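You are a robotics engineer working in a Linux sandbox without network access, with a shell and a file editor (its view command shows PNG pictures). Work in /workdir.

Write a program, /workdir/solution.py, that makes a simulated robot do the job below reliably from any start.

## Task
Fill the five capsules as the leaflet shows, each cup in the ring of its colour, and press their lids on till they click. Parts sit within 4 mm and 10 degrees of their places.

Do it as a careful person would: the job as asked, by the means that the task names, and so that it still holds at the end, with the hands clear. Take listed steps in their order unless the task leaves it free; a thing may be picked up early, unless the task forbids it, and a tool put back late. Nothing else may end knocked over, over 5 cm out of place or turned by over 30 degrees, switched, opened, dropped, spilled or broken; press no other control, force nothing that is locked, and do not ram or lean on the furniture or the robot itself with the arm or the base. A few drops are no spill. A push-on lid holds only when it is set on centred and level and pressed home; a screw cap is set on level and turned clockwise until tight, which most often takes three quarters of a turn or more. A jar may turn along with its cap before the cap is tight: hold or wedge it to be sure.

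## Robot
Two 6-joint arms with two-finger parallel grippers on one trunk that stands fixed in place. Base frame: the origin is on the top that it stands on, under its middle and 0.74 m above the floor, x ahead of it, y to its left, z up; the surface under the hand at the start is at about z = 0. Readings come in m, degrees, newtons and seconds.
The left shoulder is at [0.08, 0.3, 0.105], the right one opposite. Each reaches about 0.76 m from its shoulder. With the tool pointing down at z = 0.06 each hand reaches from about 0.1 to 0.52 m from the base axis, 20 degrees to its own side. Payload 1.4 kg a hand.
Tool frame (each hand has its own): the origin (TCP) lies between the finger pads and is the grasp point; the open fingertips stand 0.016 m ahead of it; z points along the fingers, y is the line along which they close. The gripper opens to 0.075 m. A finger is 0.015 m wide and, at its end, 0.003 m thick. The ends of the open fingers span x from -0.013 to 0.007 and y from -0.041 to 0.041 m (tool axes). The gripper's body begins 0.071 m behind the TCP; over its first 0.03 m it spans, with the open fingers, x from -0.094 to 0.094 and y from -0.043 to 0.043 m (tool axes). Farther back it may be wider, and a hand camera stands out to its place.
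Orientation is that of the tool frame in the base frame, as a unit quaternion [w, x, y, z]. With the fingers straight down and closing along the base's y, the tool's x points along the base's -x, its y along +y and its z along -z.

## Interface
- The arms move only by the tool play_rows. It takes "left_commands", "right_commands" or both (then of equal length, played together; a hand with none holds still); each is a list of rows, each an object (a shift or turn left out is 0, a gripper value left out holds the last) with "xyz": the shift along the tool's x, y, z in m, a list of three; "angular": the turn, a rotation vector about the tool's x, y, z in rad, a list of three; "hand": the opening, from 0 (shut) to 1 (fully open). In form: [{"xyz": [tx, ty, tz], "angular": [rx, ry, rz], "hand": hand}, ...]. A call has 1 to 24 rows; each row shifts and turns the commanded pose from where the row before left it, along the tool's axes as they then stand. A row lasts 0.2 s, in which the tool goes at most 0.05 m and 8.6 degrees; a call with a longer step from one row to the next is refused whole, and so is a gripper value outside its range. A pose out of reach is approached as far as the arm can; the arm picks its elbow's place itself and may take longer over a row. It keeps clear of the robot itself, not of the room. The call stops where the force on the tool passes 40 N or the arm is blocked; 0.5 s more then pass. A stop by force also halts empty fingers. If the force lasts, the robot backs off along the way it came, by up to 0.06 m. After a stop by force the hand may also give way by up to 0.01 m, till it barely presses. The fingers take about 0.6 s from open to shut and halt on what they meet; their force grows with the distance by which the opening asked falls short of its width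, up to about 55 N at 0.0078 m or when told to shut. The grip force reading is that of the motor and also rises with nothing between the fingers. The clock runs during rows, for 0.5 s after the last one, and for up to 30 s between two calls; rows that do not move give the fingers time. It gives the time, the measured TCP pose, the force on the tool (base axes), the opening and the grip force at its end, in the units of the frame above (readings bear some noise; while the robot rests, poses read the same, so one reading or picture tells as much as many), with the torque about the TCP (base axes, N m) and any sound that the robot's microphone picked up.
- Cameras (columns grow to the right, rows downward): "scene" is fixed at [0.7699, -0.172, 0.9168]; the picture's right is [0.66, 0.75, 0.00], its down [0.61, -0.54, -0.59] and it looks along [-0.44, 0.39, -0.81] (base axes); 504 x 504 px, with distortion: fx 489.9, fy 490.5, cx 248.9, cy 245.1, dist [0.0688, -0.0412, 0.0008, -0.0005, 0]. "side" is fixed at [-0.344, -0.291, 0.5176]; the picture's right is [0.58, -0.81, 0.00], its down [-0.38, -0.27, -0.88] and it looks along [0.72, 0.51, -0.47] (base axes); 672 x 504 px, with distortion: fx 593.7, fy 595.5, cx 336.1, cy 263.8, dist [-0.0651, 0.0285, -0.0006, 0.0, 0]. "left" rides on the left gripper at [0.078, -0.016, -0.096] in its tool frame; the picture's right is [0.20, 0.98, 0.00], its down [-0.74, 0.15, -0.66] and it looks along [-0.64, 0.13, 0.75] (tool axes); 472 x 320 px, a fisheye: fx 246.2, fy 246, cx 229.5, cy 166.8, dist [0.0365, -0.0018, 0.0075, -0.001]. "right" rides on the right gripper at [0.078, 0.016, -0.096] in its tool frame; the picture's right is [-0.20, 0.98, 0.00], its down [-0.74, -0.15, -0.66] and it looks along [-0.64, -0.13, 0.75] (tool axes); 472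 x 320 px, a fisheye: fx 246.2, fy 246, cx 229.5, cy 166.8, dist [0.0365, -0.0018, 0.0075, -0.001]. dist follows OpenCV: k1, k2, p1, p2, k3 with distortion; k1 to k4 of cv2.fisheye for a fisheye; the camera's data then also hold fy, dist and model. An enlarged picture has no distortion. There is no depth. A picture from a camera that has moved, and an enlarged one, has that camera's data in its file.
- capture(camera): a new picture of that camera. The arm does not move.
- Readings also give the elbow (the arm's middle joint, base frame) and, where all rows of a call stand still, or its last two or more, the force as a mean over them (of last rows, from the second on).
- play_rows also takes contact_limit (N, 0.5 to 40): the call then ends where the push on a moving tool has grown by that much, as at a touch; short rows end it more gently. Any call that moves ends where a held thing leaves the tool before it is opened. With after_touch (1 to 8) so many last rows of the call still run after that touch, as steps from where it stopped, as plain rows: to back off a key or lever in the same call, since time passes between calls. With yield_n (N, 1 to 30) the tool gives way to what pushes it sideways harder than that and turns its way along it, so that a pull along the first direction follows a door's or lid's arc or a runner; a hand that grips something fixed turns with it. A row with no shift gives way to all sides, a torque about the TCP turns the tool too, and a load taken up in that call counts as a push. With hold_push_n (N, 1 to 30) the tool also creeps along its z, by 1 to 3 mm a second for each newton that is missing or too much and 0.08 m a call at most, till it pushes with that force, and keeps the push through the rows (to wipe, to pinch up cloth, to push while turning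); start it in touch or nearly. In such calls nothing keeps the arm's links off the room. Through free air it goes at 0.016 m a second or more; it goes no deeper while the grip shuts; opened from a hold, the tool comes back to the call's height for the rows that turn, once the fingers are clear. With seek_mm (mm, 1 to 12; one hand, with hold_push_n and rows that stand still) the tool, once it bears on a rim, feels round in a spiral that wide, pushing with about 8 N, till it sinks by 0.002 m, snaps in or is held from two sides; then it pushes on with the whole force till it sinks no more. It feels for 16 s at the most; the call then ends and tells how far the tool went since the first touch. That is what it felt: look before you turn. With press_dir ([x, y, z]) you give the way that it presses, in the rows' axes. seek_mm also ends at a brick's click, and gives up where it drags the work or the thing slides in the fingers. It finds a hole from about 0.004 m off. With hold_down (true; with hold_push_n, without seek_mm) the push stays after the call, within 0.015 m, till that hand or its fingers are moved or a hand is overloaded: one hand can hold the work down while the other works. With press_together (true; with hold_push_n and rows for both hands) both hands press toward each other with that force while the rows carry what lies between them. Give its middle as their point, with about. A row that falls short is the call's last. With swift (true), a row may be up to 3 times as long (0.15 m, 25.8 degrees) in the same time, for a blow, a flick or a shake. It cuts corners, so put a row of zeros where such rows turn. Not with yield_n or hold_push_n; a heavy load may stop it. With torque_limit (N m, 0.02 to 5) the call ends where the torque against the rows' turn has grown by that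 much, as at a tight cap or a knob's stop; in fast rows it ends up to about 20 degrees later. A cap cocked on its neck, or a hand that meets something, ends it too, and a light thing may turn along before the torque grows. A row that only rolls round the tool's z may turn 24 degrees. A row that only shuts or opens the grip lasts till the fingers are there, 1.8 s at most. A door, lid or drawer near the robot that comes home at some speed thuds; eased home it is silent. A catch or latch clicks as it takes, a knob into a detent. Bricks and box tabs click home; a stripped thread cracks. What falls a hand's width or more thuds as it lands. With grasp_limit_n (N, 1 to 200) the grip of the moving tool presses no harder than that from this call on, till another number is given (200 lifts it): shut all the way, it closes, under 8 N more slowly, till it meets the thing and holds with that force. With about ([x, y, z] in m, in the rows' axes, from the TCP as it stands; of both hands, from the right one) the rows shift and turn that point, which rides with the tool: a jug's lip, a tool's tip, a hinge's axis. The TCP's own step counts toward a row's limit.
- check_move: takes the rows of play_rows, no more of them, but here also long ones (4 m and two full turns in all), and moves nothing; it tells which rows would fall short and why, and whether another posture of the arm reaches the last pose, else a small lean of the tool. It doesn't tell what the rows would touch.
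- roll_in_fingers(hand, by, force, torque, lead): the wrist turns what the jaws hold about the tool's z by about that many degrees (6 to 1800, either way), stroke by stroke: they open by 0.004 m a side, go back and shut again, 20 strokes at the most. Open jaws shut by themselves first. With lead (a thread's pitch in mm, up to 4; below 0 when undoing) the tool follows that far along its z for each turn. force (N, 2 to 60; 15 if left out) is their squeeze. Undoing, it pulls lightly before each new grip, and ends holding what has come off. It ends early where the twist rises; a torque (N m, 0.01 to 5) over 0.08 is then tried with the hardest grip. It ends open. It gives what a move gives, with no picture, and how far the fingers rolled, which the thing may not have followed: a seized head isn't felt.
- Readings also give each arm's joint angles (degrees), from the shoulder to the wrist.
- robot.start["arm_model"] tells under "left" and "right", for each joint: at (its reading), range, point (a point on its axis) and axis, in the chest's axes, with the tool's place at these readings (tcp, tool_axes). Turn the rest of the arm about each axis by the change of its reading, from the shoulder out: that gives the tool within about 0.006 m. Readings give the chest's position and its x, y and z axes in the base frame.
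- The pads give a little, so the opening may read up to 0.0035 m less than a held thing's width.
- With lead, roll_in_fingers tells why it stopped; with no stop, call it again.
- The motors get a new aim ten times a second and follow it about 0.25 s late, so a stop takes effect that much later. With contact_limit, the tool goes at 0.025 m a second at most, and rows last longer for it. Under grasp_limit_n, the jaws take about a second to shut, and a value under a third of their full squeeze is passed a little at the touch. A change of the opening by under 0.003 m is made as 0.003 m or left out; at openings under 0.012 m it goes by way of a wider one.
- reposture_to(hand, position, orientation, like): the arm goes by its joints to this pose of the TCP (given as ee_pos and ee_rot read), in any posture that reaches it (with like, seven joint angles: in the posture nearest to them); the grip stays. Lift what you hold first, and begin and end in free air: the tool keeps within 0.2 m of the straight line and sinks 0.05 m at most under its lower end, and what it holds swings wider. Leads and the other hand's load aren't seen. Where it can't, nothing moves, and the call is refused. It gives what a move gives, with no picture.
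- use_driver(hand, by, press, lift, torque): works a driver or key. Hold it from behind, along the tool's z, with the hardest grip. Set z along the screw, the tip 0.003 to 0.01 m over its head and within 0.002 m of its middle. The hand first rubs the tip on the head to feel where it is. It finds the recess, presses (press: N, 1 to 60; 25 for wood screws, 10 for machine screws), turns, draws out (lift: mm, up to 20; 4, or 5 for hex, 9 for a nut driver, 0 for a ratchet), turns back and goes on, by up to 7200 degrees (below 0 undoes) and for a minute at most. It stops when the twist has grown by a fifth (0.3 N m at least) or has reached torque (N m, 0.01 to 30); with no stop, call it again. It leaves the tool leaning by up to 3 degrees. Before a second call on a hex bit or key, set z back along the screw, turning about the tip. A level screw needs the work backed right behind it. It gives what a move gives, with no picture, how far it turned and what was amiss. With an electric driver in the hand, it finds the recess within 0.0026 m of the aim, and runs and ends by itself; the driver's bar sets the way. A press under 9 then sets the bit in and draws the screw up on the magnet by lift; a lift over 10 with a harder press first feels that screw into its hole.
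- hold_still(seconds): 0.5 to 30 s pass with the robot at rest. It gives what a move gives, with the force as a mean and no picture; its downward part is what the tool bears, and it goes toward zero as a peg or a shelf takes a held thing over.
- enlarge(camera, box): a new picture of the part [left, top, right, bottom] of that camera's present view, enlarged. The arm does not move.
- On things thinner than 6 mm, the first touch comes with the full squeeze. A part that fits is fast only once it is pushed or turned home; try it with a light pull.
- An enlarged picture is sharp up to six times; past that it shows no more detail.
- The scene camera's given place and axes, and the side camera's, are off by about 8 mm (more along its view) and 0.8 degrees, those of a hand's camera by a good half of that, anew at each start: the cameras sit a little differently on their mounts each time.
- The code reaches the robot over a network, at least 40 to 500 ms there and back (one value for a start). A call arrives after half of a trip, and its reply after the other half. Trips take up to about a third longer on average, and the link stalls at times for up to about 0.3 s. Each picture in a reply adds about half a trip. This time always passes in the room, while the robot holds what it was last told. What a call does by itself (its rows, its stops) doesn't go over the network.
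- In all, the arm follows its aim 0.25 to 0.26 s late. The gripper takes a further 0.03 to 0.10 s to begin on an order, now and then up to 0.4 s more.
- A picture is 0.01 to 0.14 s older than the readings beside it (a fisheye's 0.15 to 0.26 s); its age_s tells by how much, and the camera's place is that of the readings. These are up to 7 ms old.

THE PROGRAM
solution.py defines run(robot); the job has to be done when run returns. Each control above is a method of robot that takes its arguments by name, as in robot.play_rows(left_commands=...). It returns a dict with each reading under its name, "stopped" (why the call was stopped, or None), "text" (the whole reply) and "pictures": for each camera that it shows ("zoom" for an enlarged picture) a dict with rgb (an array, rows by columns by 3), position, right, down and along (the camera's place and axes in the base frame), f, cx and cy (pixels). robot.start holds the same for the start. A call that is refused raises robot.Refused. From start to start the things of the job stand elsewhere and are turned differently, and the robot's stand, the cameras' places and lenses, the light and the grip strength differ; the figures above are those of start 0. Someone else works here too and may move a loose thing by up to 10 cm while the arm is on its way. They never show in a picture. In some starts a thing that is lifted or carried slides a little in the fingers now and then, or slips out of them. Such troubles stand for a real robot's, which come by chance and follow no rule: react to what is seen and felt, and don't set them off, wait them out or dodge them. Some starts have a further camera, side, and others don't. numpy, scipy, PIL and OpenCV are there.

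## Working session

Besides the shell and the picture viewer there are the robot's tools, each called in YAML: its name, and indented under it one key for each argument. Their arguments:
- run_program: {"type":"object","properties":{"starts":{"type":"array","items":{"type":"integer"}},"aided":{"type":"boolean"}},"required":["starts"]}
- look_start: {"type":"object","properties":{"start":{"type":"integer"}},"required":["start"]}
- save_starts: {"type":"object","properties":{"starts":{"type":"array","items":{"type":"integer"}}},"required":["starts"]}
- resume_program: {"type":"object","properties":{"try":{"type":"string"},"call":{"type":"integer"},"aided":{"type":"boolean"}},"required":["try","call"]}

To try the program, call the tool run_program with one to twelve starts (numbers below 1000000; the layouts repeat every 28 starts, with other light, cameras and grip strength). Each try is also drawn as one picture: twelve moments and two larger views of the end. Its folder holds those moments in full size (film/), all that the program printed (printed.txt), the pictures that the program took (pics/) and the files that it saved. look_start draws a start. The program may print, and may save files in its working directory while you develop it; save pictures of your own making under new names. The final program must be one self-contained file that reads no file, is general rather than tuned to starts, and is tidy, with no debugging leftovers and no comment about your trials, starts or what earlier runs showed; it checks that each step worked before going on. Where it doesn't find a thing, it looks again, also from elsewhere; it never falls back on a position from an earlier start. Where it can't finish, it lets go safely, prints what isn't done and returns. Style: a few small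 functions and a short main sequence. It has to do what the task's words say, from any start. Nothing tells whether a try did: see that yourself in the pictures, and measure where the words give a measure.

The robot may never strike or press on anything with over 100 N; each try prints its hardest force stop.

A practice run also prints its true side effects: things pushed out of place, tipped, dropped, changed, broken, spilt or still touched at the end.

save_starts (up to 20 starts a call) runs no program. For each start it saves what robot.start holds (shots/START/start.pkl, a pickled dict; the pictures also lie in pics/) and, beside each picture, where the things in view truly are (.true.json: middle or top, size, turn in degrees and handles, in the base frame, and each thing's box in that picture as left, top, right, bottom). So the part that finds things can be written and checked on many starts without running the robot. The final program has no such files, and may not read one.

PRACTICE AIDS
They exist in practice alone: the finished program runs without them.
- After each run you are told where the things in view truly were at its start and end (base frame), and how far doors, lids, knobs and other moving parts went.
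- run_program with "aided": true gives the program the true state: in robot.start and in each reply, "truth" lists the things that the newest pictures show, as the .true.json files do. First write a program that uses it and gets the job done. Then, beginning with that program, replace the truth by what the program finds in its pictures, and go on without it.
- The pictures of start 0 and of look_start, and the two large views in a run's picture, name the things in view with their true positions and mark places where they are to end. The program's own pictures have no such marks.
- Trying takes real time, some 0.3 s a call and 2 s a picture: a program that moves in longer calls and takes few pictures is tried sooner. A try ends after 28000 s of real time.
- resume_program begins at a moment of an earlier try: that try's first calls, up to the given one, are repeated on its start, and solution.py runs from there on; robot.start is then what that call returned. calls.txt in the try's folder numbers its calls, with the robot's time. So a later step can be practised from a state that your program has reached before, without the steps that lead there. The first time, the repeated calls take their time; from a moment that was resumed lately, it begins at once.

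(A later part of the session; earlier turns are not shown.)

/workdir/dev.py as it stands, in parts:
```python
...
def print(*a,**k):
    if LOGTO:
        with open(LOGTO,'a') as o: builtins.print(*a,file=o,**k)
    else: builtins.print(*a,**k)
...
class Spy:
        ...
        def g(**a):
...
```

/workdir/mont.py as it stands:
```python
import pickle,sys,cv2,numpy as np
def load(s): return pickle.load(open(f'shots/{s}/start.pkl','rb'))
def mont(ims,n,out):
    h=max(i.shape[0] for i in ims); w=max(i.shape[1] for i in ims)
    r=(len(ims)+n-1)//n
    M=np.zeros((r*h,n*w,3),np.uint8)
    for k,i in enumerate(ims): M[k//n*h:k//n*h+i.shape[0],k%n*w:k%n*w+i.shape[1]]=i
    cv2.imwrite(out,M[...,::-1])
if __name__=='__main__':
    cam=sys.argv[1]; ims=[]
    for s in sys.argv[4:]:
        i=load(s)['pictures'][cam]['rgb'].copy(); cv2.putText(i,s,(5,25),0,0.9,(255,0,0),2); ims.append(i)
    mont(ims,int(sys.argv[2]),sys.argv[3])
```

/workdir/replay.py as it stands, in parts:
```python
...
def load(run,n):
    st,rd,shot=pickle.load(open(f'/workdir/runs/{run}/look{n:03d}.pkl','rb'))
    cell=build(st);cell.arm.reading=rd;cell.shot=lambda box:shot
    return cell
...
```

```bash
cd /workdir; python ev3.py 030; python ev5.py 030
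```

```text
duck
  030_10  230 est(+0.1,+0.3,15.2) y-0 | held (+0,-1) z58 y+0 t1    | after (+0,-1) z42 y-1 t0    | insp (-0.6,-1.5) y-0 m1.00
  030_20  229 est(-0.8,+0.4,14.6) y+0 | held (-3,-1) z58 y-3 t6    | after (-4,+1) z42 y-3 t0    | insp (-3.9,-0.5) y-3 m1.00
  030_23  230 est(+0.8,+0.4,16.6) y+0 | held (+1,-1) z61 y+1 t11   | after (-2,+1) z42 y-1 t0    | insp (-2.8,+1.7) y+0 m1.00
  030_24  246 est(+0.3,-0.8,15.6) y-0 | held (-1,-2) z59 y+0 t1    | after (-1,-2) z42 y+0 t0    | insp (-2.1,-2.9) y+0 m1.00
  030_3   227 est(+0.3,+0.3,13.7) y-1 | held (+1,+0) z57 y+0 t2    | after (+1,+0) z42 y-1 t0    | insp (+0.0,-0.7) y-0 m1.00
  030_6   231 est(+0.1,+0.2,15.6) y+0 | held (+0,+0) z59 y-1 t1    | after (+0,+0) z42 y-1 t0    | insp (-0.6,-1.4) y+0 m1.00
die
  030_10  260 est(+0.6,-1.0,10.2) y-0 | held (+0,-1) z50 y+0 t1    | after (+0,-1) z40 y+0 t0    | insp (+0.7,-1.0) y+2 m1.00
  030_20  260 est(+0.5,+0.0,10.1) y+0 | held (+0,+0) z50 y+1 t1    | after (+1,+0) z40 y+1 t0    | insp (+0.9,+0.2) y+1 m1.00
  030_23  262 est(+0.9,-0.3,11.7) y+1 | held (+0,+0) z52 y+1 t1    | after (+0,+0) z40 y+1 t0    | insp (+1.1,-0.2) y+1 m1.00
  030_24  281 est(-0.6,-1.0,10.7) y-0 | held (-1,+0) z51 y+0 t1    | after (-1,+0) z40 y+0 t0    | insp (-0.0,-0.1) y-1 m1.00
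  030_3   260 est(+0.3,-0.9,10.9) y-0 | held (+0,+0) z51 y+0 t1    | after (+0,+0) z40 y+1 t0    | insp (+0.1,-0.3) y-2 m1.00
  030_6   257 est(-0.0,+0.1,9.7) y+0 | held (-1,+1) z50 y+0 t1    | after (-1,+0) z40 y+0 t0    | insp (+0.0,-0.3) y+1 m1.00
car
  030_10  292 est(+0.1,-0.2,5.3) y-1 | held (+0,+0) z45 y-1 t1    | after (+2,+3) z39 y-2 t0    | insp (+3.3,+2.0) y-1 m1.00
  030_20  287 est(+0.5,-0.5,4.3) y-0 | held (+0,-1) z44 y+0 t1    | after (+1,-1) z39 y+0 t0    | insp (+1.1,-0.3) y-2 m1.00
  030_23  292 est(-0.4,-0.8,3.4) y-0 | held (-1,-1) z43 y+0 t0    | after (-1,+0) z39 y+0 t0    | insp (+0.1,-0.4) y+1 m1.00
  030_24  320 est(+0.0,+0.0,3.7) y+0 | held (+0,+1) z43 y+0 t1    | after (+0,+1) z39 y+0 t0    | insp (+0.2,+0.3) y+1 m1.00
  030_3   287 est(+0.4,-0.1,4.4) y-0 | held (+1,+0) z44 y+0 t1    | after (+0,+1) z39 y+0 t0    | insp (+0.5,+0.6) y+0 m1.00
  030_6   283 est(+0.6,-0.6,4.7) y-0 | held (+0,-1) z45 y+0 t2    | after (+0,-1) z39 y+1 t0    | insp (+0.5,-1.4) y+0 m1.00
star
  030_10  322 est(-0.8,+0.8,20.8) y+0 | held (-1,+1) z59 y+0 t0    | after (-1,+2) z39 y+6 t0    | insp (-0.6,+1.5) y+6 m1.00
  030_20  334 est(+0.4,+1.0,20.8) y+0 | held (-1,+1) z59 y+0 t0    | after (-1,+1) z39 y-4 t0    | insp (-0.3,+1.6) y-4 m1.00
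  030_23  319 est(+0.6,-0.4,21.2) y+0 | held (+0,+0) z59 y+0 t0    | after (+1,-1) z39 y+1 t0    | insp (+0.5,-0.7) y+1 m1.00
  030_24  347 est(-0.8,-0.2,20.7) y+0 | held (+0,-1) z59 y-1 t0    | after (+0,-1) z39 y+0 t0    | insp (-0.9,+0.2) y+0 m1.00
  030_3   317 est(+0.6,+0.2,21.9) y+1 | held (+2,+0) z60 y+2 t0    | after (+2,+0) z39 y+2 t0    | insp (+0.5,+0.6) y+2 m1.00
  030_6   315 est(-0.2,+0.2,20.7) y+0 | held (+0,+0) z59 y+1 t0    | after (+0,-1) z39 y+1 t0    | insp (+0.6,-0.5) y+0 m1.00
ball
  030_10  363 est(+0.4,+0.2,19.6) y+0 | held (-2,+2) z63 y+0 t1    | after (+0,+1) z42 y+0 t0    | insp (+0.1,+0.3) y-0 m1.00
  030_20  365 est(-0.3,-0.2,18.7) y+0 | held (-2,+1) z62 y+0 t0    | after (-2,+0) z42 y+0 t0    | insp (-0.6,-0.7) y-0 m1.00
  030_23  359 est(+0.4,-0.1,20.5) y+0 | held (+1,+0) z64 y+0 t2    | after (+0,-1) z42 y+0 t0    | insp (-0.3,-0.7) y+0 m1.00
  030_24  378 est(+0.9,+0.8,19.8) y+0 | held (+0,+1) z63 y+0 t1    | after (+0,+1) z42 y+0 t0    | insp (+0.2,+0.6) y+0 m1.00
  030_3   352 est(+0.6,+0.2,21.1) y+0 | held (+1,+0) z64 y+0 t1    | after (+1,+0) z42 y+0 t0    | insp (+0.6,-0.1) y-0 m1.00
  030_6   346 est(-0.7,-0.5,19.6) y+0 | held (-1,+0) z63 y+0 t1    | after (-2,+1) z42 y+0 t0    | insp (-2.0,+0.2) y-0 m1.00
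030_start10 snaps [414, 462, 521, 561, 600]
   duck 234(+0,-1 y-1) 393(-2,+0 y-2)
   die  264(+0,+0 y+0) 601(-2,+1 y+1)
030_start20 snaps [431, 483, 524, 567, 607]
030_start23 snaps [410, 451, 494, 535, 577]
   duck 234(-2,+1 y-2) 394(-2,+1 y-2 t3 cup t3) 400(-2,+1 y-2)
   car  291(-1,-1 y+0) 475(-1,+1 y-3)
030_start24 snaps [431, 626, 699, 751, 833]
   die  285(-1,+0 y+0) 548(-1,-1 y+0 t7 cup t7) 549(-1,-1 y+0) 585(+0,+0 y-1 t3 cup t3) 587(+0,+0 y-1)
   car  317(+1,+2 y+0) 433(+0,+0 y+0) 680(-2,+1 y+3 t2 cup t2)
   ball 382(+0,+1 y+0) 786(+0,+1 y+0 cup t6) 791(+0,+1 y+0)
030_start3 snaps [398, 701, 846, 894]
   duck 231(+1,+0 y-1) 380(-1,+0 y-1)
   car  286(+1,+0 y+0) 695(+0,+1 y+4)
   star 321(+2,+0 y+2) 828(+1,+2 y+3)
030_start6 snaps [399, 446, 492, 530, 569]
   duck 235(+0,+0 y-1) 379(-1,+2 y-8 t2 cup t2)
   die  261(-1,+0 y+0) 428(-3,+2 y+1 t2 cup t2)
   car  287(+0,-1 y+1) 477(+0,-2 y-2)
   star 319(+0,-1 y+1) 515(-2,+0 y-1)
   ball 350(-2,+0 y+0 cup t5) 351(-2,+1 y+0)
```

```bash
cd /workdir; sed -n '/== close_capsule green True/,/\[475\]/p' runs/030_start3/log.txt | cut -c1-230 | sed 's/  */ /g'
```

```text
== close_capsule green True: call 402, t=608
 [403] grip 59.0 -> 58.8 mm, 0.0 N
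 [406] look 0.1s miss [-24.5 -27.4 0.9 -0.2 -0.2 -5.1] jump [ 0.2 -0.9 -0.4 -0.2 -0. 0.1] 
 [409] look 0.1s miss [-24.3 -28.5 1.4 -0.5 -0.1 -4.1] jump [0.2 0.5 0.1 0.1 0. 0.1] 
 [415] look 0.1s miss [ -9.1 -28.3 7.1 -2.7 0.2 -2.6] jump [-2.8 -0.6 1.5 0.2 -0.1 -0.2] 
 [421] look 0.1s miss [ -8.3 -27.4 16.4 -3.1 -0. -2.1] jump [ 0.1 0.5 -0.3 0.3 0.2 -0. ] 
 [427] look 0.1s miss [ -6. -21.7 13.4 -3.1 -0.1 -1.6] jump [ 0.1 0.1 0.5 0.1 0.1 -0.1] 
 [433] look 0.1s miss [ -3.1 -15.6 3.5 -1.1 -0.9 -0.8] jump [ 0.1 0.7 0.4 0.7 -0. -0.2] 
 [439] look 0.1s miss [ -0.1 -12.7 3.2 -0.9 -2.1 0. ] jump [-0.3 -0.3 0.4 -0. 0.1 -0.1] 
 [445] look 0.1s miss [ 0.3 -13.8 4.1 -1.4 -0.2 -0.4] jump [-0.7 0.6 0.4 -0.1 0.2 -0. ] 
 [446] grip 0.0 -> 40.9 mm, 9.5 N
 [447] look 0.1s miss [ 0.1 -0.3 -0.3 0.3 -0.2 2.6] jump [-3.7 -0.3 0.7 -0.2 0.7 -3. ] 
 [450] look 0.1s miss [271.3 272.1 29.8 3.9 -0.8 51.8] jump [0. 0. 0. 0. 0. 0.] hold [-13.2 -1.8 19.8 2.3 3.1] m0.59 
close_capsule pink: the lid has slipped out
TROUBLE call 468 held lid tool [260.1 -10.1 57.8] opening 0.0399
== trouble: call 468, t=789
 [469] grip 47.9 -> 47.9 mm, 0.0 N
 [472] look 0.2s miss [ 5.7 14.8 -2.6 0.5 0.1 2. ] jump [ 0.5 0.9 -0.3 0.1 -0.1 0.1] +lid lid?0.03
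 TRUE after trouble yellow cup [322. 139. 43.] y-167 t0; clear lid [269. -24. 19.] y-116 t0; clear lid [239. 68. 19.] y-138 t0; clear lid [173. 57. 19.] y-114 t0; clear lid [ 44. -56. 16.] y-151 t9
 [475] look 0.3s miss [12. 8.1 3.6 -1.3 -0.1 2.9] jump [-1.9 -0.3 0.2 0.1 -0.4 -0.5] 
```

```bash
cd /workdir; sed -n '/== close_capsule green True/,/\[545\]/p' runs/030_start24/log.txt | cut -c1-230 | sed 's/  */ /g'
```

```text
== close_capsule green True: call 435, t=705
 [436] grip 59.0 -> 59.4 mm, 0.0 N
 [439] look 0.1s miss [-19.7 -22.1 -0.2 0.2 0.1 -4.4] jump [ 1.1 0.2 -0. -0.3 -0.2 0.3] 
 [442] look 0.1s miss [-14.8 -21.4 5.8 -2.2 -0.4 -2.3] jump [ 0.6 -0.1 0. 0. -0. -0. ] 
 [448] look 0.1s miss [ -3.8 -22. 12.5 -3.5 -0.2 -0.9] jump [-1.6 -0.9 0.8 0.2 -0.5 -0.3] 
 [454] look 0.1s miss [ -2.1 -19.5 14.7 -3.8 -0.6 -0.6] jump [ 0.1 0.3 0. 0.1 -0.1 -0.1] 
 [460] look 0.1s miss [ 0.7 -17.5 15.6 -2.9 -2.2 -0.4] jump [ 0.4 0.3 -0.4 0.1 0.1 -0.1] 
 [466] look 0.1s miss [ 0.9 -13. 1.9 0.8 -1.2 -0.4] jump [ 0. -0.1 0.6 0. -0.2 -0. ] 
 [472] look 0.1s miss [ 0.7 -10.9 2.4 -1.4 -1.3 0. ] jump [ 0.4 0.2 0.5 0. 0.1 -0. ] 
 [478] look 0.1s miss [ 0.5 -9.2 2.3 0.3 -0.6 -1. ] jump [ 0.2 0.3 -0.1 0. 0.1 0.1] 
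 [479] grip 0.0 -> 43.6 mm, 9.8 N
 [480] look 0.1s miss [-2.1 -0.2 0.5 -0.2 0.2 -0.2] jump [ 0. -0.1 0.1 0.1 0. -0. ] 
 [483] look 0.0s miss [241. 276.3 40.2 4.9 1.9 49.3] jump [0. 0. 0. 0. 0. 0.] hold [-7. -1.6 20. 0.3 5.1] m0.52 
 [502] look 0.2s miss [90.2 98.6 4.7 -2. 3.5 18.3] jump [-32. -9.3 -1.9 0.6 -0.4 -3.3] hold [-7. -1.6 20. -3.8 -1.4] m0.58 lid?0.03
 [512] look 0.2s miss [91.8 91. 5.8 -1.4 1.2 18.8] jump [-22.2 -5.5 -1.5 0.4 -0.1 -2.6] hold [-7.2 -1.6 19. -1.4 -1.2] m0.47 lid?0.02
 [522] look 0.2s miss [90.3 86.4 4.5 -1.7 0.8 18.6] jump [-21.8 -6.4 -1.2 0.5 -0. -2.7] hold [-7.2 -1.6 18.8 -1.1 -1.5] m0.53 lid?0.00
 [532] look 0.2s miss [87.7 80.5 -0.9 0.1 1.5 17.4] jump [-20.9 -5.4 -1.3 0.3 -0.1 -2.6] hold [-7.2 -1.5 18.7 -1.5 0.4] m0.60 lid?0.02
 [537] look 0.2s miss [77.6 91.3 15.3 -0.7 -1.5 17.9] jump [-20.2 -6.7 -1.3 0.5 -0.2 -2.2] hold [-7.2 -1.5 18.8 1.3 -0.9] m0.60 lid?0.02
 lid before release [-80.5 -93.4 -15.7] tilt 1.6 perp 124.1
close_capsule pink: the lid doesn't go down on the pink cup
TROUBLE call 537 held lid tool [301.8 33.3 54.6] opening 0.0422
== trouble: call 537, t=1036
 [540] look 0.1s miss [ 7.2 0.2 -10. 0.7 -0.5 1.4] jump [-9.2 -2.1 0.1 -0. 0.4 -0.9] hold [-7.2 -1.6 18.7 1.8 -0.3] m0.57 
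 TRUE after trouble capsule holder [390. 155. 24.] y-131 t0; green cup [458. 185. 43.] y-152 t0; toy duck [457. 184. 42.] y-132 t0; pink cup [412. 134. 43.] y-160 t0; toy die [411. 134. 40.] y-131 t0; blue cup [368. 84. 4
 [544] look 0.2s miss [ 8.9 8.1 9.6 -0.2 -1.1 2.4] jump [-14.7 -10. -0.2 0.1 -0.2 -2.4] hold [-7.2 -1.6 18.7 1. -0.1] m0.55 
 [550] look 0.1s miss [ 1.6 10.1 -4.8 3.1 -2.6 1.6] jump [-2.9 -3.9 0.5 -0.1 0.1 -0.7] hold [-7.2 -1. 19. 2.9 3. ] m0.75 
 [556] look 0.1s miss [-4.3 2.5 -3.9 0.7 -1.3 1.5] jump [-0.2 -1.2 -0.1 0.1 -0. -0.1] hold [-7.2 -0.8 18.9 1.5 0.6] m0.68 
 [562] look 0.1s miss [-0.4 4.9 -2.3 1.7 -1.8 2.2] jump [-0.9 -0.7 -0. 0. 0.1 -0.2] hold [-7.2 -0.7 19. 1.9 1.7] m0.66 
 [568] look 0.1s miss [-2.8 1.5 1.2 -0.3 -1.3 2.2] jump [-1. -1.2 -0.3 0.1 -0. -0.3] hold [-7.2 -0.6 18.9 1.4 -0.4] m0.83 
 [572] look 0.1s miss [-3.1 0.2 -7.3 0.2 0.8 -0. ] jump [-0.1 -0.3 0.5 0. 0. 0. ] hold [-7.1 -0.5 19.2 -0.4 0. ] m0.62 
 lid before release [ 3.4 -0.2 7.2] tilt 0.4 perp 7.7
close_capsule pink: the lid doesn't go down on the pink cup
TROUBLE call 572 held lid tool [381.6 123.4 77.4] opening 0.0464
== trouble: call 572, t=1092
 [575] look 0.2s miss [ 3.6 7. -13.1 1.3 1.9 0.6] jump [-8.2 -4.8 -0.1 -0.2 0.1 -1. ] hold [-7.2 -0.4 19.1 -2. 1.2] m0.76 
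 TRUE after trouble pink cup [413. 133. 43.] y-161 t0; toy die [412. 133. 40.] y-132 t0; clear lid [416. 126. 137.] y-92 t2
 [579] look 0.2s miss [-3.1 -7.2 1.4 -0.8 -0.5 0.2] jump [ 2.1 2.3 -0.3 0.1 0. 0.2] hold [-7.2 -0.3 19. 0.8 -0.9] m0.65 
 [583] look 0.2s miss [-0.8 0.4 -0.4 0.1 -0.3 -0.3] jump [ 1. -0.7 -0.1 0.1 0. 0. ] hold [-7.2 -0.2 19.2 0.6 -0. ] m0.76 
 [587] look 0.2s miss [-0. -0.6 -5.3 -0. 0.1 0.7] jump [-0.4 -0.6 0.5 -0. 0. -0.1] hold [-7.1 -0.1 19.4 0.3 -0.2] m0.75 
 lid before release [0.1 0.6 5. ] tilt 0.3 perp 4.0
close_capsule pink: the lid doesn't go down on the pink cup
TROUBLE call 587 held lid tool [378.1 123.5 75.3] opening 0.0464
== trouble: call 587, t=1113
 [590] look 0.2s miss [ 2.9 9.2 -10.2 2.1 1.1 1.2] jump [-6.5 -3.9 -0.1 -0.2 0.2 -0.8] hold [-7.1 -0.1 19.4 -0.5 1.7] m0.74 
 TRUE after trouble toy die [413. 133. 40.] y-132 t0; clear lid [413. 123. 134.] y-94 t3
 [594] look 0.2s miss [-4.5 -3.5 1.9 -0. 0.1 -0.5] jump [ 1.6 2. -0.3 0.1 -0.1 0.3] hold [-7.2 -0.1 19.3 0.1 -0.2] m0.83 
 [598] look 0.1s miss [ 0.1 1.4 -0.5 0.1 -0.3 0.3] jump [-0.5 -1.3 0.3 0.1 0. -0.2] hold [-7.2 -0.1 19.4 0.5 0. ] m0.77 
 [603] look 0.1s miss [-0.3 0.1 -1.3 -0.5 -0.6 0.2] jump [ 0. -0.2 -0.1 0. -0. -0.1] hold [-7.2 -0.1 19.4 0.7 -0.5] m0.83 
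 [607] look 0.1s miss [ 1.1 0. -2.9 0.1 -0.2 -0. ] jump [-0.2 -0.1 0.1 -0.1 0. -0. ] hold [-7.1 0.1 19.6 0.4 0. ] m0.89 
 lid before release [-1.1 0.1 2.8] tilt 0.4 perp 1.8
 release lid est [ -1.1 0.1 2.8 -0.3 0.3 -89.3] true ['[414. 132. 66.] y-92 t2']
 [608] grip 0.0 -> 46.9 mm, 7.9 N
 [609] grip 0.0 -> 46.9 mm, 6.7 N
 [610] grip 0.0 -> 46.9 mm, 5.8 N
 [611] grip 55.9 -> 55.9 mm, 0.1 N
 [613] look 0.2s miss [-2.9 4.6 -7.2 0.6 1.1 0.3] jump [-3.5 -0.6 -0.5 -0. 0.2 -0.1] 
 inspect lid [ 0.4 -0.2 0.7 -1.2 -2.1 0. ] m0.99 s1.00
 [614] grip 0.0 -> 0.0 mm, 13.8 N
 [617] look 0.1s miss [ 1.1 2.7 -1.3 -0.6 -0.5 -0.9] jump [-1.9 -2.6 0.2 0. 0.1 -0.2] 
 [622] look 0.2s miss [-0.4 0.4 -0.3 -1.5 -0.6 -0.2] jump [ 0.1 0. -0.2 0. -0.1 -0.1] 
 [626] TEXT ['heard: snap']
 TRUE pink cup [412. 133. 43.] y-161 t0; toy die [413. 132. 40.] y-132 t0; clear lid [412. 133. 65.] y-92 t0
== close_capsule pink True: call 630, t=1179
 [631] grip 59.0 -> 59.4 mm, 0.1 N
 [634] look 0.1s miss [-1.2 7.5 -3.4 1.1 0.7 0.2] jump [0. 0. 0. 0. 0. 0.] -lid 
close_capsule blue: the lid isn't where it was
TROUBLE call 634 held None tool [141.9 -33.4 133.4] opening 0.0594
== trouble: call 634, t=1186
 [635] grip 67.4 -> 67.3 mm, 0.2 N
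 [638] look 0.1s miss [-0.7 1.4 -1.9 0.3 0.2 0.5] jump [0. 0. 0. 0. 0. 0.] 
 TRUE after trouble 
 [641] look 0.2s miss [-2.1 3.7 -3.5 0.8 0.3 -0.2] jump [-0.2 -0.2 0.4 0.2 -0. 0. ] +lid 
 [642] grip 59.0 -> 58.7 mm, 0.0 N
 [645] look 0.3s miss [-1.8 4. 0.4 -0.3 0.6 0. ] jump [ 1. -3.8 -1.7 0.6 -0.2 -0.1] blue cup?0.35
 [649] look 0.1s miss [ 7.6 8.4 -2.4 1.2 0.1 1.7] jump [-9.2 -5.5 -0.2 -0.5 0.2 -1.4] 
 [652] look 0.1s miss [-0.4 1.8 0.6 -0.2 -0.3 1.6] jump [ 1.7 -1.3 -0.1 0.9 -0.5 0.1] 
 [655] look 0.1s miss [ 0.9 -0.2 0.3 -0.2 0.5 1.5] jump [-0.9 -0.2 0.4 0.1 -0.5 -0.2] 
 [656] grip 0.0 -> 42.9 mm, 11.4 N
 [657] look 0.1s miss [-0. 0.3 -0.2 0. 0.2 0.1] jump [ 0.3 0.3 -0.2 0.1 -0.1 0. ] 
 [661] look 0.2s miss [ 7.9 1.5 -2.1 0.6 0.4 0.9] jump [-10.1 -1.5 0.1 -0.3 0.1 -0.7] hold [ 2.5 0.4 20.6 -0.4 0.6] m0.52 lid?0.03 lid?0.20
 [665] look 0.3s miss [-2.3 -1.9 -0.7 0.2 -0.1 0.4] jump [2.9 1.4 0.2 0.2 0.1 0.2] hold [ 2.5 0. 20.4 -0.2 0.5] m0.98 lid?0.34
 [670] look 0.2s miss [-0.2 -0.3 -1. 1. -0.3 -0.9] jump [ 0.1 -0.8 -0.1 -0. -0. -0.1] hold [ 2.5 -0.1 20.4 0.1 1.2] m0.98 lid?0.34
 [675] look 0.2s miss [-0.1 -0.2 -1.1 1.1 -0. -0.9] jump [ 0.2 -0.5 0. -0. -0. 0. ] hold [ 2.5 -0.1 20.3 -0.2 1.2] m0.98 lid?0.34
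 [678] look 0.2s miss [-0.7 -0.7 0.3 1. 0.1 -0.1] jump [ 0.5 0.2 0. -0. -0. -0. ] hold [ 2.5 -0.1 20.3 -0.3 1.1] m1.00 lid?0.34
 [682] look 0.3s miss [-0.8 0.2 -1. 0.5 -0.5 -0.2] jump [ 1.2 0.8 0. -0.1 -0. 0.2] hold [ 2.5 -0.1 20.2 0.4 0.6] m0.98 lid?0.32
 lid before release [ 0.6 -0.3 1.1] tilt 0.7 perp 1.3
 release lid est [ 0.6 -0.3 1.1 -0.6 0.3 -8.9] true ['[369. 83. 66.] y-105 t2']
 [683] grip 0.0 -> 47.5 mm, 7.8 N
 [684] grip 0.0 -> 47.7 mm, 6.7 N
 [685] grip 0.0 -> 47.7 mm, 5.5 N
 [686] grip 56.7 -> 56.8 mm, 0.1 N
 [688] look 0.2s miss [1.5 3.4 0.2 0. 0.3 0.3] jump [-2.9 -1.3 -0.4 0.1 0.1 -0.1] lid?0.03 lid?0.04
 inspect lid [ 0.2 0.1 0.8 -1.2 -1.8 -0. ] m0.96 s1.00
 [689] grip 0.0 -> 0.0 mm, 0.0 N
 [693] look 0.2s miss [-3.8 -1.7 0.6 -0.3 -0.4 -0.6] jump [3.9 1.4 0. 0.1 0. 0.5] lid?0.04 lid?0.03
 [695] look 0.2s miss [ 0.3 0.2 0.1 0.4 -1.8 -0.6] jump [-0.1 -0.6 -0.2 0. 0.1 -0.1] -lid lid?0.02
 [699] TEXT ['heard: snap']
 TRUE capsule holder [389. 155. 24.] y-131 t0; blue cup [368. 84. 43.] y175 t0; toy car [367. 84. 39.] y-128 t1; clear lid [287. 6. 19.] y-151 t0; clear lid [368. 84. 65.] y-105 t0
== close_capsule blue True: call 703, t=1298
 [704] grip 59.0 -> 59.4 mm, 0.0 N
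 [707] look 0.3s miss [11.7 4.9 1.1 -0.7 -1.5 -0.2] jump [-11.4 -4.6 0.2 0.6 1.3 0. ] +lid 
 [710] look 0.1s miss [7.6 0.4 1.4 0.3 0.4 0.7] jump [-6.7 -1.5 -0.9 -0.2 -0.5 -0.4] 
 [712] look 0.1s miss [-2.7 -2.5 0.7 0.4 0.3 0.1] jump [ 2.6 1.5 0.2 -0.2 -0.1 0.1] 
 [714] look 0.1s miss [ 0.1 0.1 0.5 1.1 -0.7 -0.3] jump [ 0. 0.3 -0. -0. -0. 0.1] 
 [717] look 0.1s miss [ 1.4 1.5 0.2 0. -0. 0.1] jump [-1.3 -0.7 0.1 0.1 0.1 0. ] 
 [719] look 0.1s miss [ 0. 0.5 0.1 -0.4 0.5 -0.2] jump [ 0.3 -0.1 -0.1 0. 0.1 0. ] 
 [720] grip 0.0 -> 43.6 mm, 10.9 N
 [721] look 0.1s miss [-0.2 0.1 0. -0. 0. -0. ] jump [ 0. -0.1 -0. 0. -0. 0. ] 
 [724] look 0.2s miss [22. 10.3 0.8 -0.1 -0.4 3.3] jump [-21.7 -10.5 -0.3 -0.2 0.3 -3.5] hold [ 2. 0.9 20.6 0.2 -0.1] m0.73 
 [727] look 0.1s miss [-1.6 1. 0.1 0.1 -0.3 -0. ] jump [ 1.5 -1. 0.1 -0. 0.1 -0.2] hold [ 2.1 0. 20.6 0.2 0.1] m0.98 
 [730] look 0.1s miss [ 0.5 0.4 0. -0.4 -0.6 -0.6] jump [-0.4 -0.5 -0.1 -0. 0. -0.1] hold [ 2.1 -0.3 20.6 0.4 -0.3] m0.98 
 [732] look 0.1s miss [ 0.4 0.2 -0. -0.4 -0.3 0.1] jump [-0.2 -0.4 0. -0. 0. -0.1] hold [ 2.1 -0.3 20.6 0.1 -0.4] m1.00 
 [736] look 0.1s miss [ 0.2 -0.8 -0.7 0.1 -0.2 -0.2] jump [0.6 0.6 0.3 0. 0. 0. ] hold [ 2. -0.4 20.4 0. 0.2] m0.96 
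 lid before release [-0.3 0.8 0.9] tilt 0.2 perp 0.8
 release lid est [ -0.3 0.8 0.9 -0.2 -0.1 -95.1] true ['[388. 201. 66.] y-109 t1']
 [737] grip 0.0 -> 48.4 mm, 7.7 N
 [738] grip 0.0 -> 48.4 mm, 6.5 N
 [739] grip 0.0 -> 48.4 mm, 6.0 N
 [740] grip 57.4 -> 57.4 mm, 0.1 N
 [742] look 0.1s miss [ 2.8 4.4 -1.1 0.4 0.4 0.3] jump [-4.3 -3.6 -0.6 -0.1 0.1 -0.2] 
 inspect lid [ 0.4 0.2 0.8 -1.4 -2.5 -0. ] m0.99 s0.96
 [743] grip 0.0 -> 0.0 mm, 44.9 N
 [745] look 0.2s miss [2.2 0.9 0.4 0. 0.1 0. ] jump [-2.9 -0.4 -0.3 0.1 0.1 -0.1] 
 [747] look 0.2s miss [ 0.8 0.2 0.4 -0.3 0.4 0. ] jump [-0.3 -0.4 0.1 -0.1 0. -0. ] 
 [751] TEXT ['heard: snap']
 TRUE red cup [388. 201. 43.] y-158 t0; star eraser [389. 200. 39.] y-132 t0; yellow cup [343. 150. 43.] y-167 t0; clear lid [388. 201. 65.] y-109 t0
== close_capsule red True: call 755, t=1377
 [756] grip 59.0 -> 58.5 mm, 0.0 N
 [759] look 0.1s miss [17.8 6.6 -3.4 0.1 -0.4 2.3] jump [-19.2 -5.9 0.8 0.4 0.7 -2.2] 
 [761] look 0.1s miss [-5. -2.2 0.4 -0.9 0.1 -0.6] jump [ 4.1 2.1 -0.2 0.5 -0.4 0.4] 
 [763] look 0.1s miss [ 1.7 1.3 -1.1 -0.1 0.2 0.1] jump [-1.9 -1. -0.4 0.2 -0. -0. ] 
 [765] look 0.1s miss [-2.1 -1.1 0.4 0. -0.1 -0. ] jump [ 2.5 1.3 0.3 -0. 0.1 0. ] 
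 [767] look 0.1s miss [-0.8 -0.1 0.2 0.4 -0.5 -0.4] jump [-0.3 0.1 -0.1 0. -0. 0.1] 
 [768] grip 0.0 -> 43.3 mm, 12.0 N
 [769] look 0.1s miss [ 0.4 -0.1 -0.1 -0. -0. 0.1] jump [-0.1 0.2 0.1 0. 0. 0.1] 
 [772] look 0.2s miss [14.8 2.3 0.1 -0.1 -0.5 1.8] jump [-14. -3.2 0.1 -0.1 0.3 -1.8] hold [ 1.7 0.2 20.8 0.5 -0.1] m0.67 
 [775] look 0.2s miss [-5. -1. -0.4 -0. -0.1 -0.9] jump [ 4.9 0.7 0.2 -0. 0.2 0.4] hold [ 1.7 -0. 20.9 -0. 0. ] m1.00 
 [780] look 0.2s miss [-0.9 -0.3 -0.6 0.5 -1.3 -0.2] jump [0.4 0.5 0.1 0.1 0. 0. ] hold [ 1.7 -0. 20.8 1.2 0.5] m1.00 
 [785] look 0.2s miss [-0.2 -0.1 -0.7 0.5 -1.3 -0.8] jump [-0.2 -0. 0.1 -0. 0. 0. ] hold [ 1.7 -0.1 20.8 1.2 0.6] m0.97 
 [789] look 0.2s miss [-0.3 0.6 -3.8 0. 0.4 0.2] jump [ 0.1 -0.9 0.1 -0.1 -0. -0.1] hold [ 1.7 -0.1 20.7 -0.5 0. ] m0.95 
 lid before release [ 0.4 -0.6 3.9] tilt 0.5 perp 3.4
close_capsule yellow: the lid doesn't go down on the yellow cup
TROUBLE call 789 held lid tool [318.4 140.8 77.6] opening 0.048
== trouble: call 789, t=1429
 [792] look 0.2s miss [ 8.7 5.1 -1.8 0.5 0.4 1. ] jump [-8.5 -3.1 -0.4 -0.1 -0. -1. ] hold [ 1.7 -0.1 20.7 -1. 0.6] m0.96 
 TRUE after trouble yellow cup [344. 150. 43.] y-168 t0; bouncy ball [344. 151. 42.] y-161 t0; clear lid [336. 143. 123.] y-32 t0
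 [796] look 0.2s miss [-0.9 -1.1 1.4 -0.2 -0.2 0. ] jump [ 1. 1. -0.3 0.1 -0.1 0.3] hold [ 1.7 -0. 20.7 0.1 -0.2] m1.00 
 [799] look 0.2s miss [-4. -2. -0.4 -0. 0.2 -0.4] jump [ 4.5 1.9 0.3 -0. 0. 0.5] hold [ 1.7 -0.1 20.7 -0.2 0. ] m1.00 
 [804] look 0.2s miss [-1.1 -0.1 -0.7 0.7 -0.7 0.2] jump [0.5 0.3 0.1 0. 0.1 0. ] hold [ 1.7 -0. 20.6 0.7 0.7] m1.00 
 [809] look 0.1s miss [-0.2 0.1 -0.9 0.8 -1.1 -0.8] jump [-0.1 -0.4 -0. -0.1 0.1 -0. ] hold [ 1.7 -0.1 20.6 1.1 0.8] m0.97 
 [814] look 0.2s miss [-0.2 0.1 0.3 0.7 -1.3 -0.8] jump [-0.2 -0.1 0.1 0. 0. -0.1] hold [ 1.7 -0. 20.6 1.3 0.7] m0.97 
 [818] look 0.2s miss [ 0.8 0.1 -1.1 0. -0.1 0.2] jump [-0.1 -0.5 0.2 -0. 0. -0.1] hold [ 1.7 -0.1 20.5 0. 0.1] m1.00 
 lid before release [-0.9 -0.2 1.2] tilt 0.1 perp 0.7
 release lid est [ -0.9 -0.2 1.2 -0.1 -0. -107.3] true ['[343. 149. 66.] y-31 t1']
 [819] grip 0.0 -> 48.2 mm, 7.9 N
 [820] grip 0.0 -> 48.4 mm, 6.2 N
 [821] grip 0.0 -> 48.4 mm, 6.5 N
 [822] grip 57.4 -> 57.2 mm, 0.1 N
 [824] look 0.2s miss [ 2.7 1.3 -0.6 0.2 0.4 0.4] jump [-3.4 -1.2 -0.4 0.1 0. -0.2] 
 inspect lid [ 0.2 0.1 0.9 -1.1 -2. 0. ] m0.96 s0.95
 [825] grip 0.0 -> 0.0 mm, 45.5 N
 [827] look 0.2s miss [-2.9 -0.7 -0.5 -0. 0.4 -0.5] jump [ 2.9 1.3 -0. 0. -0.3 0.4] 
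 [829] look 0.2s miss [ 0.1 -0.7 -0.9 0.1 -0.4 -0.3] jump [ 0.3 0.3 -0.2 0. 0. 0.1] 
 [833] TEXT ['heard: snap']
 TRUE green cup [457. 185. 43.] y-152 t0; yellow cup [343. 150. 43.] y-166 t0; bouncy ball [344. 151. 42.] y-159 t0; clear lid [343. 150. 65.] y-31 t0; clear lid [457. 185. 65.] y-61 t0
== close_capsule yellow True: call 837, t=1501
 TRUE 
END clear_lid[412,133,65] clear_lid[343,150,65] clear_lid[388,201,65] clear_lid[368,84,65] clear_lid[457,185,65]
```

```bash
cd /workdir; cat > tx.py <<'E'
import pickle,sys
f=open('runs/%s/log.pkl'%sys.argv[1],'rb');a,b=map(int,sys.argv[2].split('-'))
while True:
    try: n,k,g,r=pickle.load(f)
    except EOFError: break
    if a<=n<=b and k not in('enlarge','capture'):
        print(n,k,len(g.get('left_commands',[])),r['left_ee_pos'],r['left_contact_force'],r['left_joint angles'],'R',r.get('right_ee_pos'),[l for l in r['text'].split('\n') if not l.startswith(('left_','right_','chest','time','left joints','right joints'))])
E
python tx.py 030_start3 404-412;python tx.py 030_start3 448-452; python tx.py 030_start24 437-442;  python tx.py 030_start24 481-486; python - <<'E'
import pickle,glob
for s in sorted(int(d.split('/')[1]) for d in glob.glob('/workdir/shots/*'.replace('/workdir/',''))):
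    r=pickle.load(open('/workdir/shots/%d/start.pkl'%s,'rb'));print(s,r['right_ee_pos'],r['right_joint angles'],'L',r['left_ee_pos'])
E
```

```text
404 reposture_to 0 [0.4336, 0.1653, 0.1207] [0.0, 0.4, -0.2] [20.1, 32.7, 0.0, 62.5, 77.9, 91.0, 0.6] R [0.3896, -0.2177, 0.1222] []
405 play_rows 19 [0.1727, -0.1086, 0.1357] [0.1, 4.0, -2.3] [74.6, 32.3, 0.0, 59.8, 73.8, 91.1, 3.4] R [0.3896, -0.2177, 0.1222] ['left hand out of reach, approached as far as the arm can: row 14 (row 14: the arm would meet the other arm; short by 0.011 m and 2.0 degrees)']
407 reposture_to 0 [0.1723, -0.1081, 0.1361] [-0.5, 0.3, 0.1] [74.7, 32.2, 0.0, 59.8, 74.0, 91.1, 3.5] R [0.3896, -0.2177, 0.1222] []
408 play_rows 7 [0.1717, -0.108, 0.1357] [0.0, 2.5, -0.6] [74.8, 32.3, 0.0, 59.7, 74.1, 91.2, 3.3] R [0.3896, -0.2177, 0.1222] ['left hand out of reach, approached as far as the arm can: row 2 (row 2: the arm would meet the other arm; short by 0.019 m and 3.0 degrees)']
410 play_rows 14 [0.1648, -0.1076, 0.0585] [-0.5, 0.5, -1.0] [75.7, 31.8, 0.0, 78.1, 57.2, 91.3, 3.5] R [0.3896, -0.2177, 0.1222] []
411 play_rows 17 [0.1615, -0.103, 0.052] [-0.5, -0.1, -1.3] [76.0, 31.6, 0.0, 79.8, 56.6, 91.4, 3.6] R [0.3896, -0.2177, 0.1222] []
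412 play_rows 18 [0.161, -0.1066, 0.056] [-0.3, -0.8, -0.5] [76.3, 32.0, 0.0, 78.3, 57.3, 91.5, 3.7] R [0.3896, -0.2177, 0.1222] []
448 reposture_to 0 [0.1362, -0.1332, 0.0312] [-0.9, 3.9, 1.2] [80.2, 35.6, 0.0, 78.4, 51.5, 91.5, 4.1] R [0.3896, -0.2177, 0.1222] []
449 play_rows 22 [0.1045, -0.1465, 0.102] [-0.9, 4.1, -1.5] [84.0, 37.4, 0.0, 59.3, 68.7, 90.2, 3.6] R [0.3896, -0.2177, 0.1222] ['left hand out of reach, approached as far as the arm can: row 4 (row 4: the arm would meet the other arm; short by 0.007 m and 3.0 degrees)']
451 play_rows 24 [0.0119, -0.1289, 0.0795] [-0.5, -4.1, 0.9] [96.1, 36.0, 0.0, 66.7, 66.0, 90.0, 3.3] R [0.3896, -0.2177, 0.1222] ["left hand out of reach, approached as far as the arm can: row 3 (row 3: the arm would meet the robot's body; short by 0.037 m and 5.0 degrees)"]
452 play_rows 24 [0.235, -0.0869, 0.063] [-1.7, 3.8, -0.6] [64.8, 36.7, 0.0, 69.3, 64.9, 88.3, 2.6] R [0.3896, -0.2177, 0.1222] []
437 reposture_to 0 [0.4372, 0.168, 0.1215] [0.6, 0.2, -0.5] [19.3, 35.8, 0.0, 57.4, 81.8, 89.8, -0.8] R [0.3893, -0.218, 0.1227] []
438 play_rows 19 [0.1725, -0.1053, 0.1363] [-1.4, 5.1, -1.4] [74.0, 33.4, 0.0, 57.8, 76.3, 88.7, -0.3] R [0.3893, -0.2181, 0.1227] ['left hand out of reach, approached as far as the arm can: row 14 (row 14: the arm would meet the other arm; short by 0.004 m and 1.0 degrees)']
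441 play_rows 7 [0.1667, -0.1063, 0.131] [-0.5, 1.6, -0.6] [74.9, 36.0, 0.0, 54.7, 79.1, 88.6, -0.9] R [0.3893, -0.218, 0.1227] ['left hand out of reach, approached as far as the arm can: row 7 (row 7: the arm would meet the other arm; short by 0.008 m and 2.0 degrees)']
481 reposture_to 0 [0.1464, -0.1295, 0.0317] [-0.9, 3.8, 1.5] [77.6, 36.6, 0.0, 76.6, 53.6, 87.5, 0.8] R [0.3893, -0.218, 0.1227] []
482 play_rows 21 [0.1388, -0.1514, 0.0893] [0.1, 2.1, -1.3] [79.2, 36.6, 0.0, 63.8, 62.4, 87.7, 0.6] R [0.3893, -0.218, 0.1227] ['left hand out of reach, approached as far as the arm can: row 3 (row 3: the arm would meet the other arm; short by 0.011 m and 0.0 degrees)']
484 play_rows 24 [0.0091, -0.1429, 0.0704] [-1.1, -3.4, 0.4] [95.9, 33.5, 0.0, 73.1, 56.4, 88.1, 0.0] R [0.3893, -0.218, 0.1227] ["left hand out of reach, approached as far as the arm can: row 4 (row 4: the arm would meet the robot's body; short by 0.035 m and 5.0 degrees)"]
485 play_rows 24 [0.2237, -0.1006, 0.0647] [-1.5, 4.5, -1.6] [67.3, 34.7, 0.0, 72.1, 60.4, 88.7, -0.1] R [0.3893, -0.218, 0.1227] []
486 play_rows 2 [0.2208, -0.1004, 0.0635] [0.7, -2.0, 1.8] [67.6, 34.5, 0.0, 72.6, 60.2, 88.6, 0.0] R [0.3893, -0.218, 0.1227] []
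0 [0.3086, -0.2934, 0.1245] [0.7, 4.3, 0.0, 100.2, 75.3, 89.1, 1.2] L [0.3987, 0.2921, 0.1172]
1 [0.3081, -0.2933, 0.1248] [0.7, 4.3, 0.0, 100.2, 75.5, 89.0, 1.1] L [0.3949, 0.2925, 0.1224]
3 [0.3896, -0.2178, 0.1222] [12.0, 25.2, 0.0, 74.4, 80.8, 88.9, 11.4] L [0.3993, 0.2922, 0.1153]
4 [0.3069, -0.2931, 0.1242] [0.7, 4.3, 0.0, 100.4, 75.6, 89.0, 1.1] L [0.3988, 0.2925, 0.117]
5 [0.3902, -0.2192, 0.1226] [11.8, 25.2, 0.0, 74.4, 80.7, 88.9, 11.3] L [0.3995, 0.2924, 0.1149]
6 [0.3078, -0.2938, 0.1236] [0.7, 4.4, 0.0, 100.3, 75.4, 89.1, 1.0] L [0.3982, 0.292, 0.117]
7 [0.3888, -0.2183, 0.1284] [11.9, 24.2, 0.0, 74.3, 80.9, 88.8, 11.5] L [0.2175, 0.6204, 0.1005]
8 [0.3073, -0.2932, 0.1254] [0.7, 4.2, 0.0, 100.2, 75.7, 89.1, 1.2] L [0.3998, 0.2927, 0.1172]
9 [0.3906, -0.2192, 0.1232] [11.8, 25.1, 0.0, 74.3, 80.7, 89.0, 11.2] L [0.3996, 0.2925, 0.1162]
10 [0.3086, -0.2929, 0.1248] [0.6, 4.3, 0.0, 100.1, 75.4, 88.8, 1.2] L [0.3994, 0.2914, 0.1116]
11 [0.39, -0.219, 0.1233] [11.9, 25.3, 0.0, 74.1, 80.9, 89.1, 11.2] L [0.3992, 0.2924, 0.1161]
12 [0.3083, -0.2927, 0.124] [0.6, 4.4, 0.0, 100.3, 75.3, 88.7, 1.1] L [0.3992, 0.2912, 0.111]
13 [0.3088, -0.2933, 0.124] [0.8, 4.4, 0.0, 100.3, 75.2, 88.9, 0.3] L [0.3983, 0.2931, 0.1168]
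14 [0.3864, -0.2199, 0.1272] [11.9, 24.9, 0.0, 73.8, 82.2, 89.1, 11.2] L [0.3992, 0.2928, 0.1177]
16 [0.308, -0.2929, 0.1242] [0.7, 4.5, 0.0, 100.2, 75.5, 88.9, 1.1] L [0.3996, 0.2933, 0.1173]
17 [0.309, -0.2925, 0.125] [0.8, 4.3, 0.0, 100.1, 75.3, 88.9, 1.0] L [0.3992, 0.2923, 0.1179]
18 [0.3071, -0.2931, 0.1244] [0.6, 4.3, 0.0, 100.4, 75.5, 89.0, 1.2] L [0.3988, 0.2923, 0.118]
19 [0.3083, -0.2926, 0.1242] [0.8, 4.4, 0.0, 100.3, 75.3, 88.8, 0.9] L [0.3993, 0.2927, 0.1171]
20 [0.3088, -0.2961, 0.124] [0.2, 4.5, 0.0, 100.2, 75.3, 88.8, -0.7] L [0.3967, 0.2916, 0.1202]
21 [0.3892, -0.2196, 0.1228] [11.8, 25.1, 0.0, 74.4, 80.9, 89.0, 11.2] L [0.4003, 0.2918, 0.1153]
22 [0.3073, -0.293, 0.1251] [0.7, 4.2, 0.0, 100.2, 75.6, 88.9, 1.1] L [0.2177, 0.6184, 0.109]
23 [0.3807, -0.408, 0.1249] [-16.2, 24.1, 0.0, 75.2, 80.4, 90.7, -15.7] L [0.3993, 0.2921, 0.1109]
24 [0.3894, -0.2182, 0.1227] [11.9, 25.1, 0.0, 74.5, 80.7, 88.7, 11.4] L [0.3983, 0.2921, 0.1152]
25 [0.3075, -0.2941, 0.124] [0.6, 4.4, 0.0, 100.3, 75.5, 89.1, 1.1] L [0.3994, 0.2923, 0.1167]
26 [0.3876, -0.2195, 0.1257] [11.9, 24.9, 0.0, 74.1, 81.5, 89.1, 11.4] L [0.4002, 0.2917, 0.1066]
27 [0.3903, -0.2195, 0.1222] [11.8, 25.2, 0.0, 74.4, 80.6, 89.1, 11.1] L [0.3999, 0.2924, 0.1155]
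28 [0.3083, -0.2934, 0.1245] [0.7, 4.2, 0.0, 100.3, 75.3, 89.1, 1.2] L [0.3988, 0.2921, 0.1173]
29 [0.3078, -0.2935, 0.1246] [0.7, 4.3, 0.0, 100.3, 75.5, 89.0, 1.1] L [0.3944, 0.2921, 0.1224]
30 [0.3087, -0.2967, 0.1261] [0.0, 4.1, 0.0, 100.1, 75.4, 89.2, 0.8] L [0.3995, 0.2924, 0.12]
43 [0.3816, -0.4023, 0.1246] [-16.2, 24.1, 0.0, 75.2, 80.6, 88.9, -15.7] L [0.3986, 0.2921, 0.1183]
```

```bash
cd /workdir; python - <<'E'
import pickle,glob,re,collections
for d in sorted(glob.glob('runs/029*')+glob.glob('runs/030*')):
    f=open(d+'/log.pkl','rb');C=collections.defaultdict(list)
    while True:
        try: n,k,g,r=pickle.load(f)
        except EOFError: break
        if k in('enlarge','capture'): continue
        for l in r['text'].split('\n'):
            if not l.startswith(('left_','right_','chest','time','left joints','right joints')): C[re.sub(r'[-\d.]+','#',l)[:170]].append(n)
    print(d,{k:v[:6] for k,v in C.items() if 'snap' not in k})
E
rm -f v/a.png; python mont.py scene 4 v/a.png 3 5 7 9 14 21 24 26
```

```text
runs/029_start10 {}
runs/029_start16 {}
runs/029_start17 {}
runs/029_start18 {}
runs/029_start20 {'left hand out of reach, approached as far as the arm can: row # (row #: joint # at its end (# is at the shoulder); short by # m and # degrees)': [467, 472]}
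runs/029_start23 {}
runs/029_start24 {'left hand out of reach, approached as far as the arm can: row # (row #: the arm would meet the other arm; short by # m and # degrees)': [514]}
runs/029_start6 {}
runs/030_start10 {}
runs/030_start20 {'stopped in row # (left hand): the held thing left the tool; the commanded pose is now the measured one': [308], 'left hand out of reach, approached as far as the arm can: row # (row #: joint # at its end (# is at the shoulder); short by # m and # degrees)': [426, 432]}
runs/030_start23 {}
runs/030_start24 {'left hand out of reach, approached as far as the arm can: row # (row #: the arm would meet the other arm; short by # m and # degrees)': [438, 441, 482], "left hand out of reach, approached as far as the arm can: row # (row #: the arm would meet the robot's body; short by # m and # degrees)": [484, 492]}
runs/030_start3 {'left hand out of reach, approached as far as the arm can: row # (row #: the arm would meet the other arm; short by # m and # degrees)': [405, 408, 449, 454, 509, 588], "left hand out of reach, approached as far as the arm can: row # (row #: the arm would meet the robot's body; short by # m and # degrees)": [451, 606, 609, 612, 615, 618], 'left hand out of reach, approached as far as the arm can: row # (row #: joint # at its end (# is at the shoulder); short by # m and # degrees)': [604, 607]}
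runs/030_start6 {}
```

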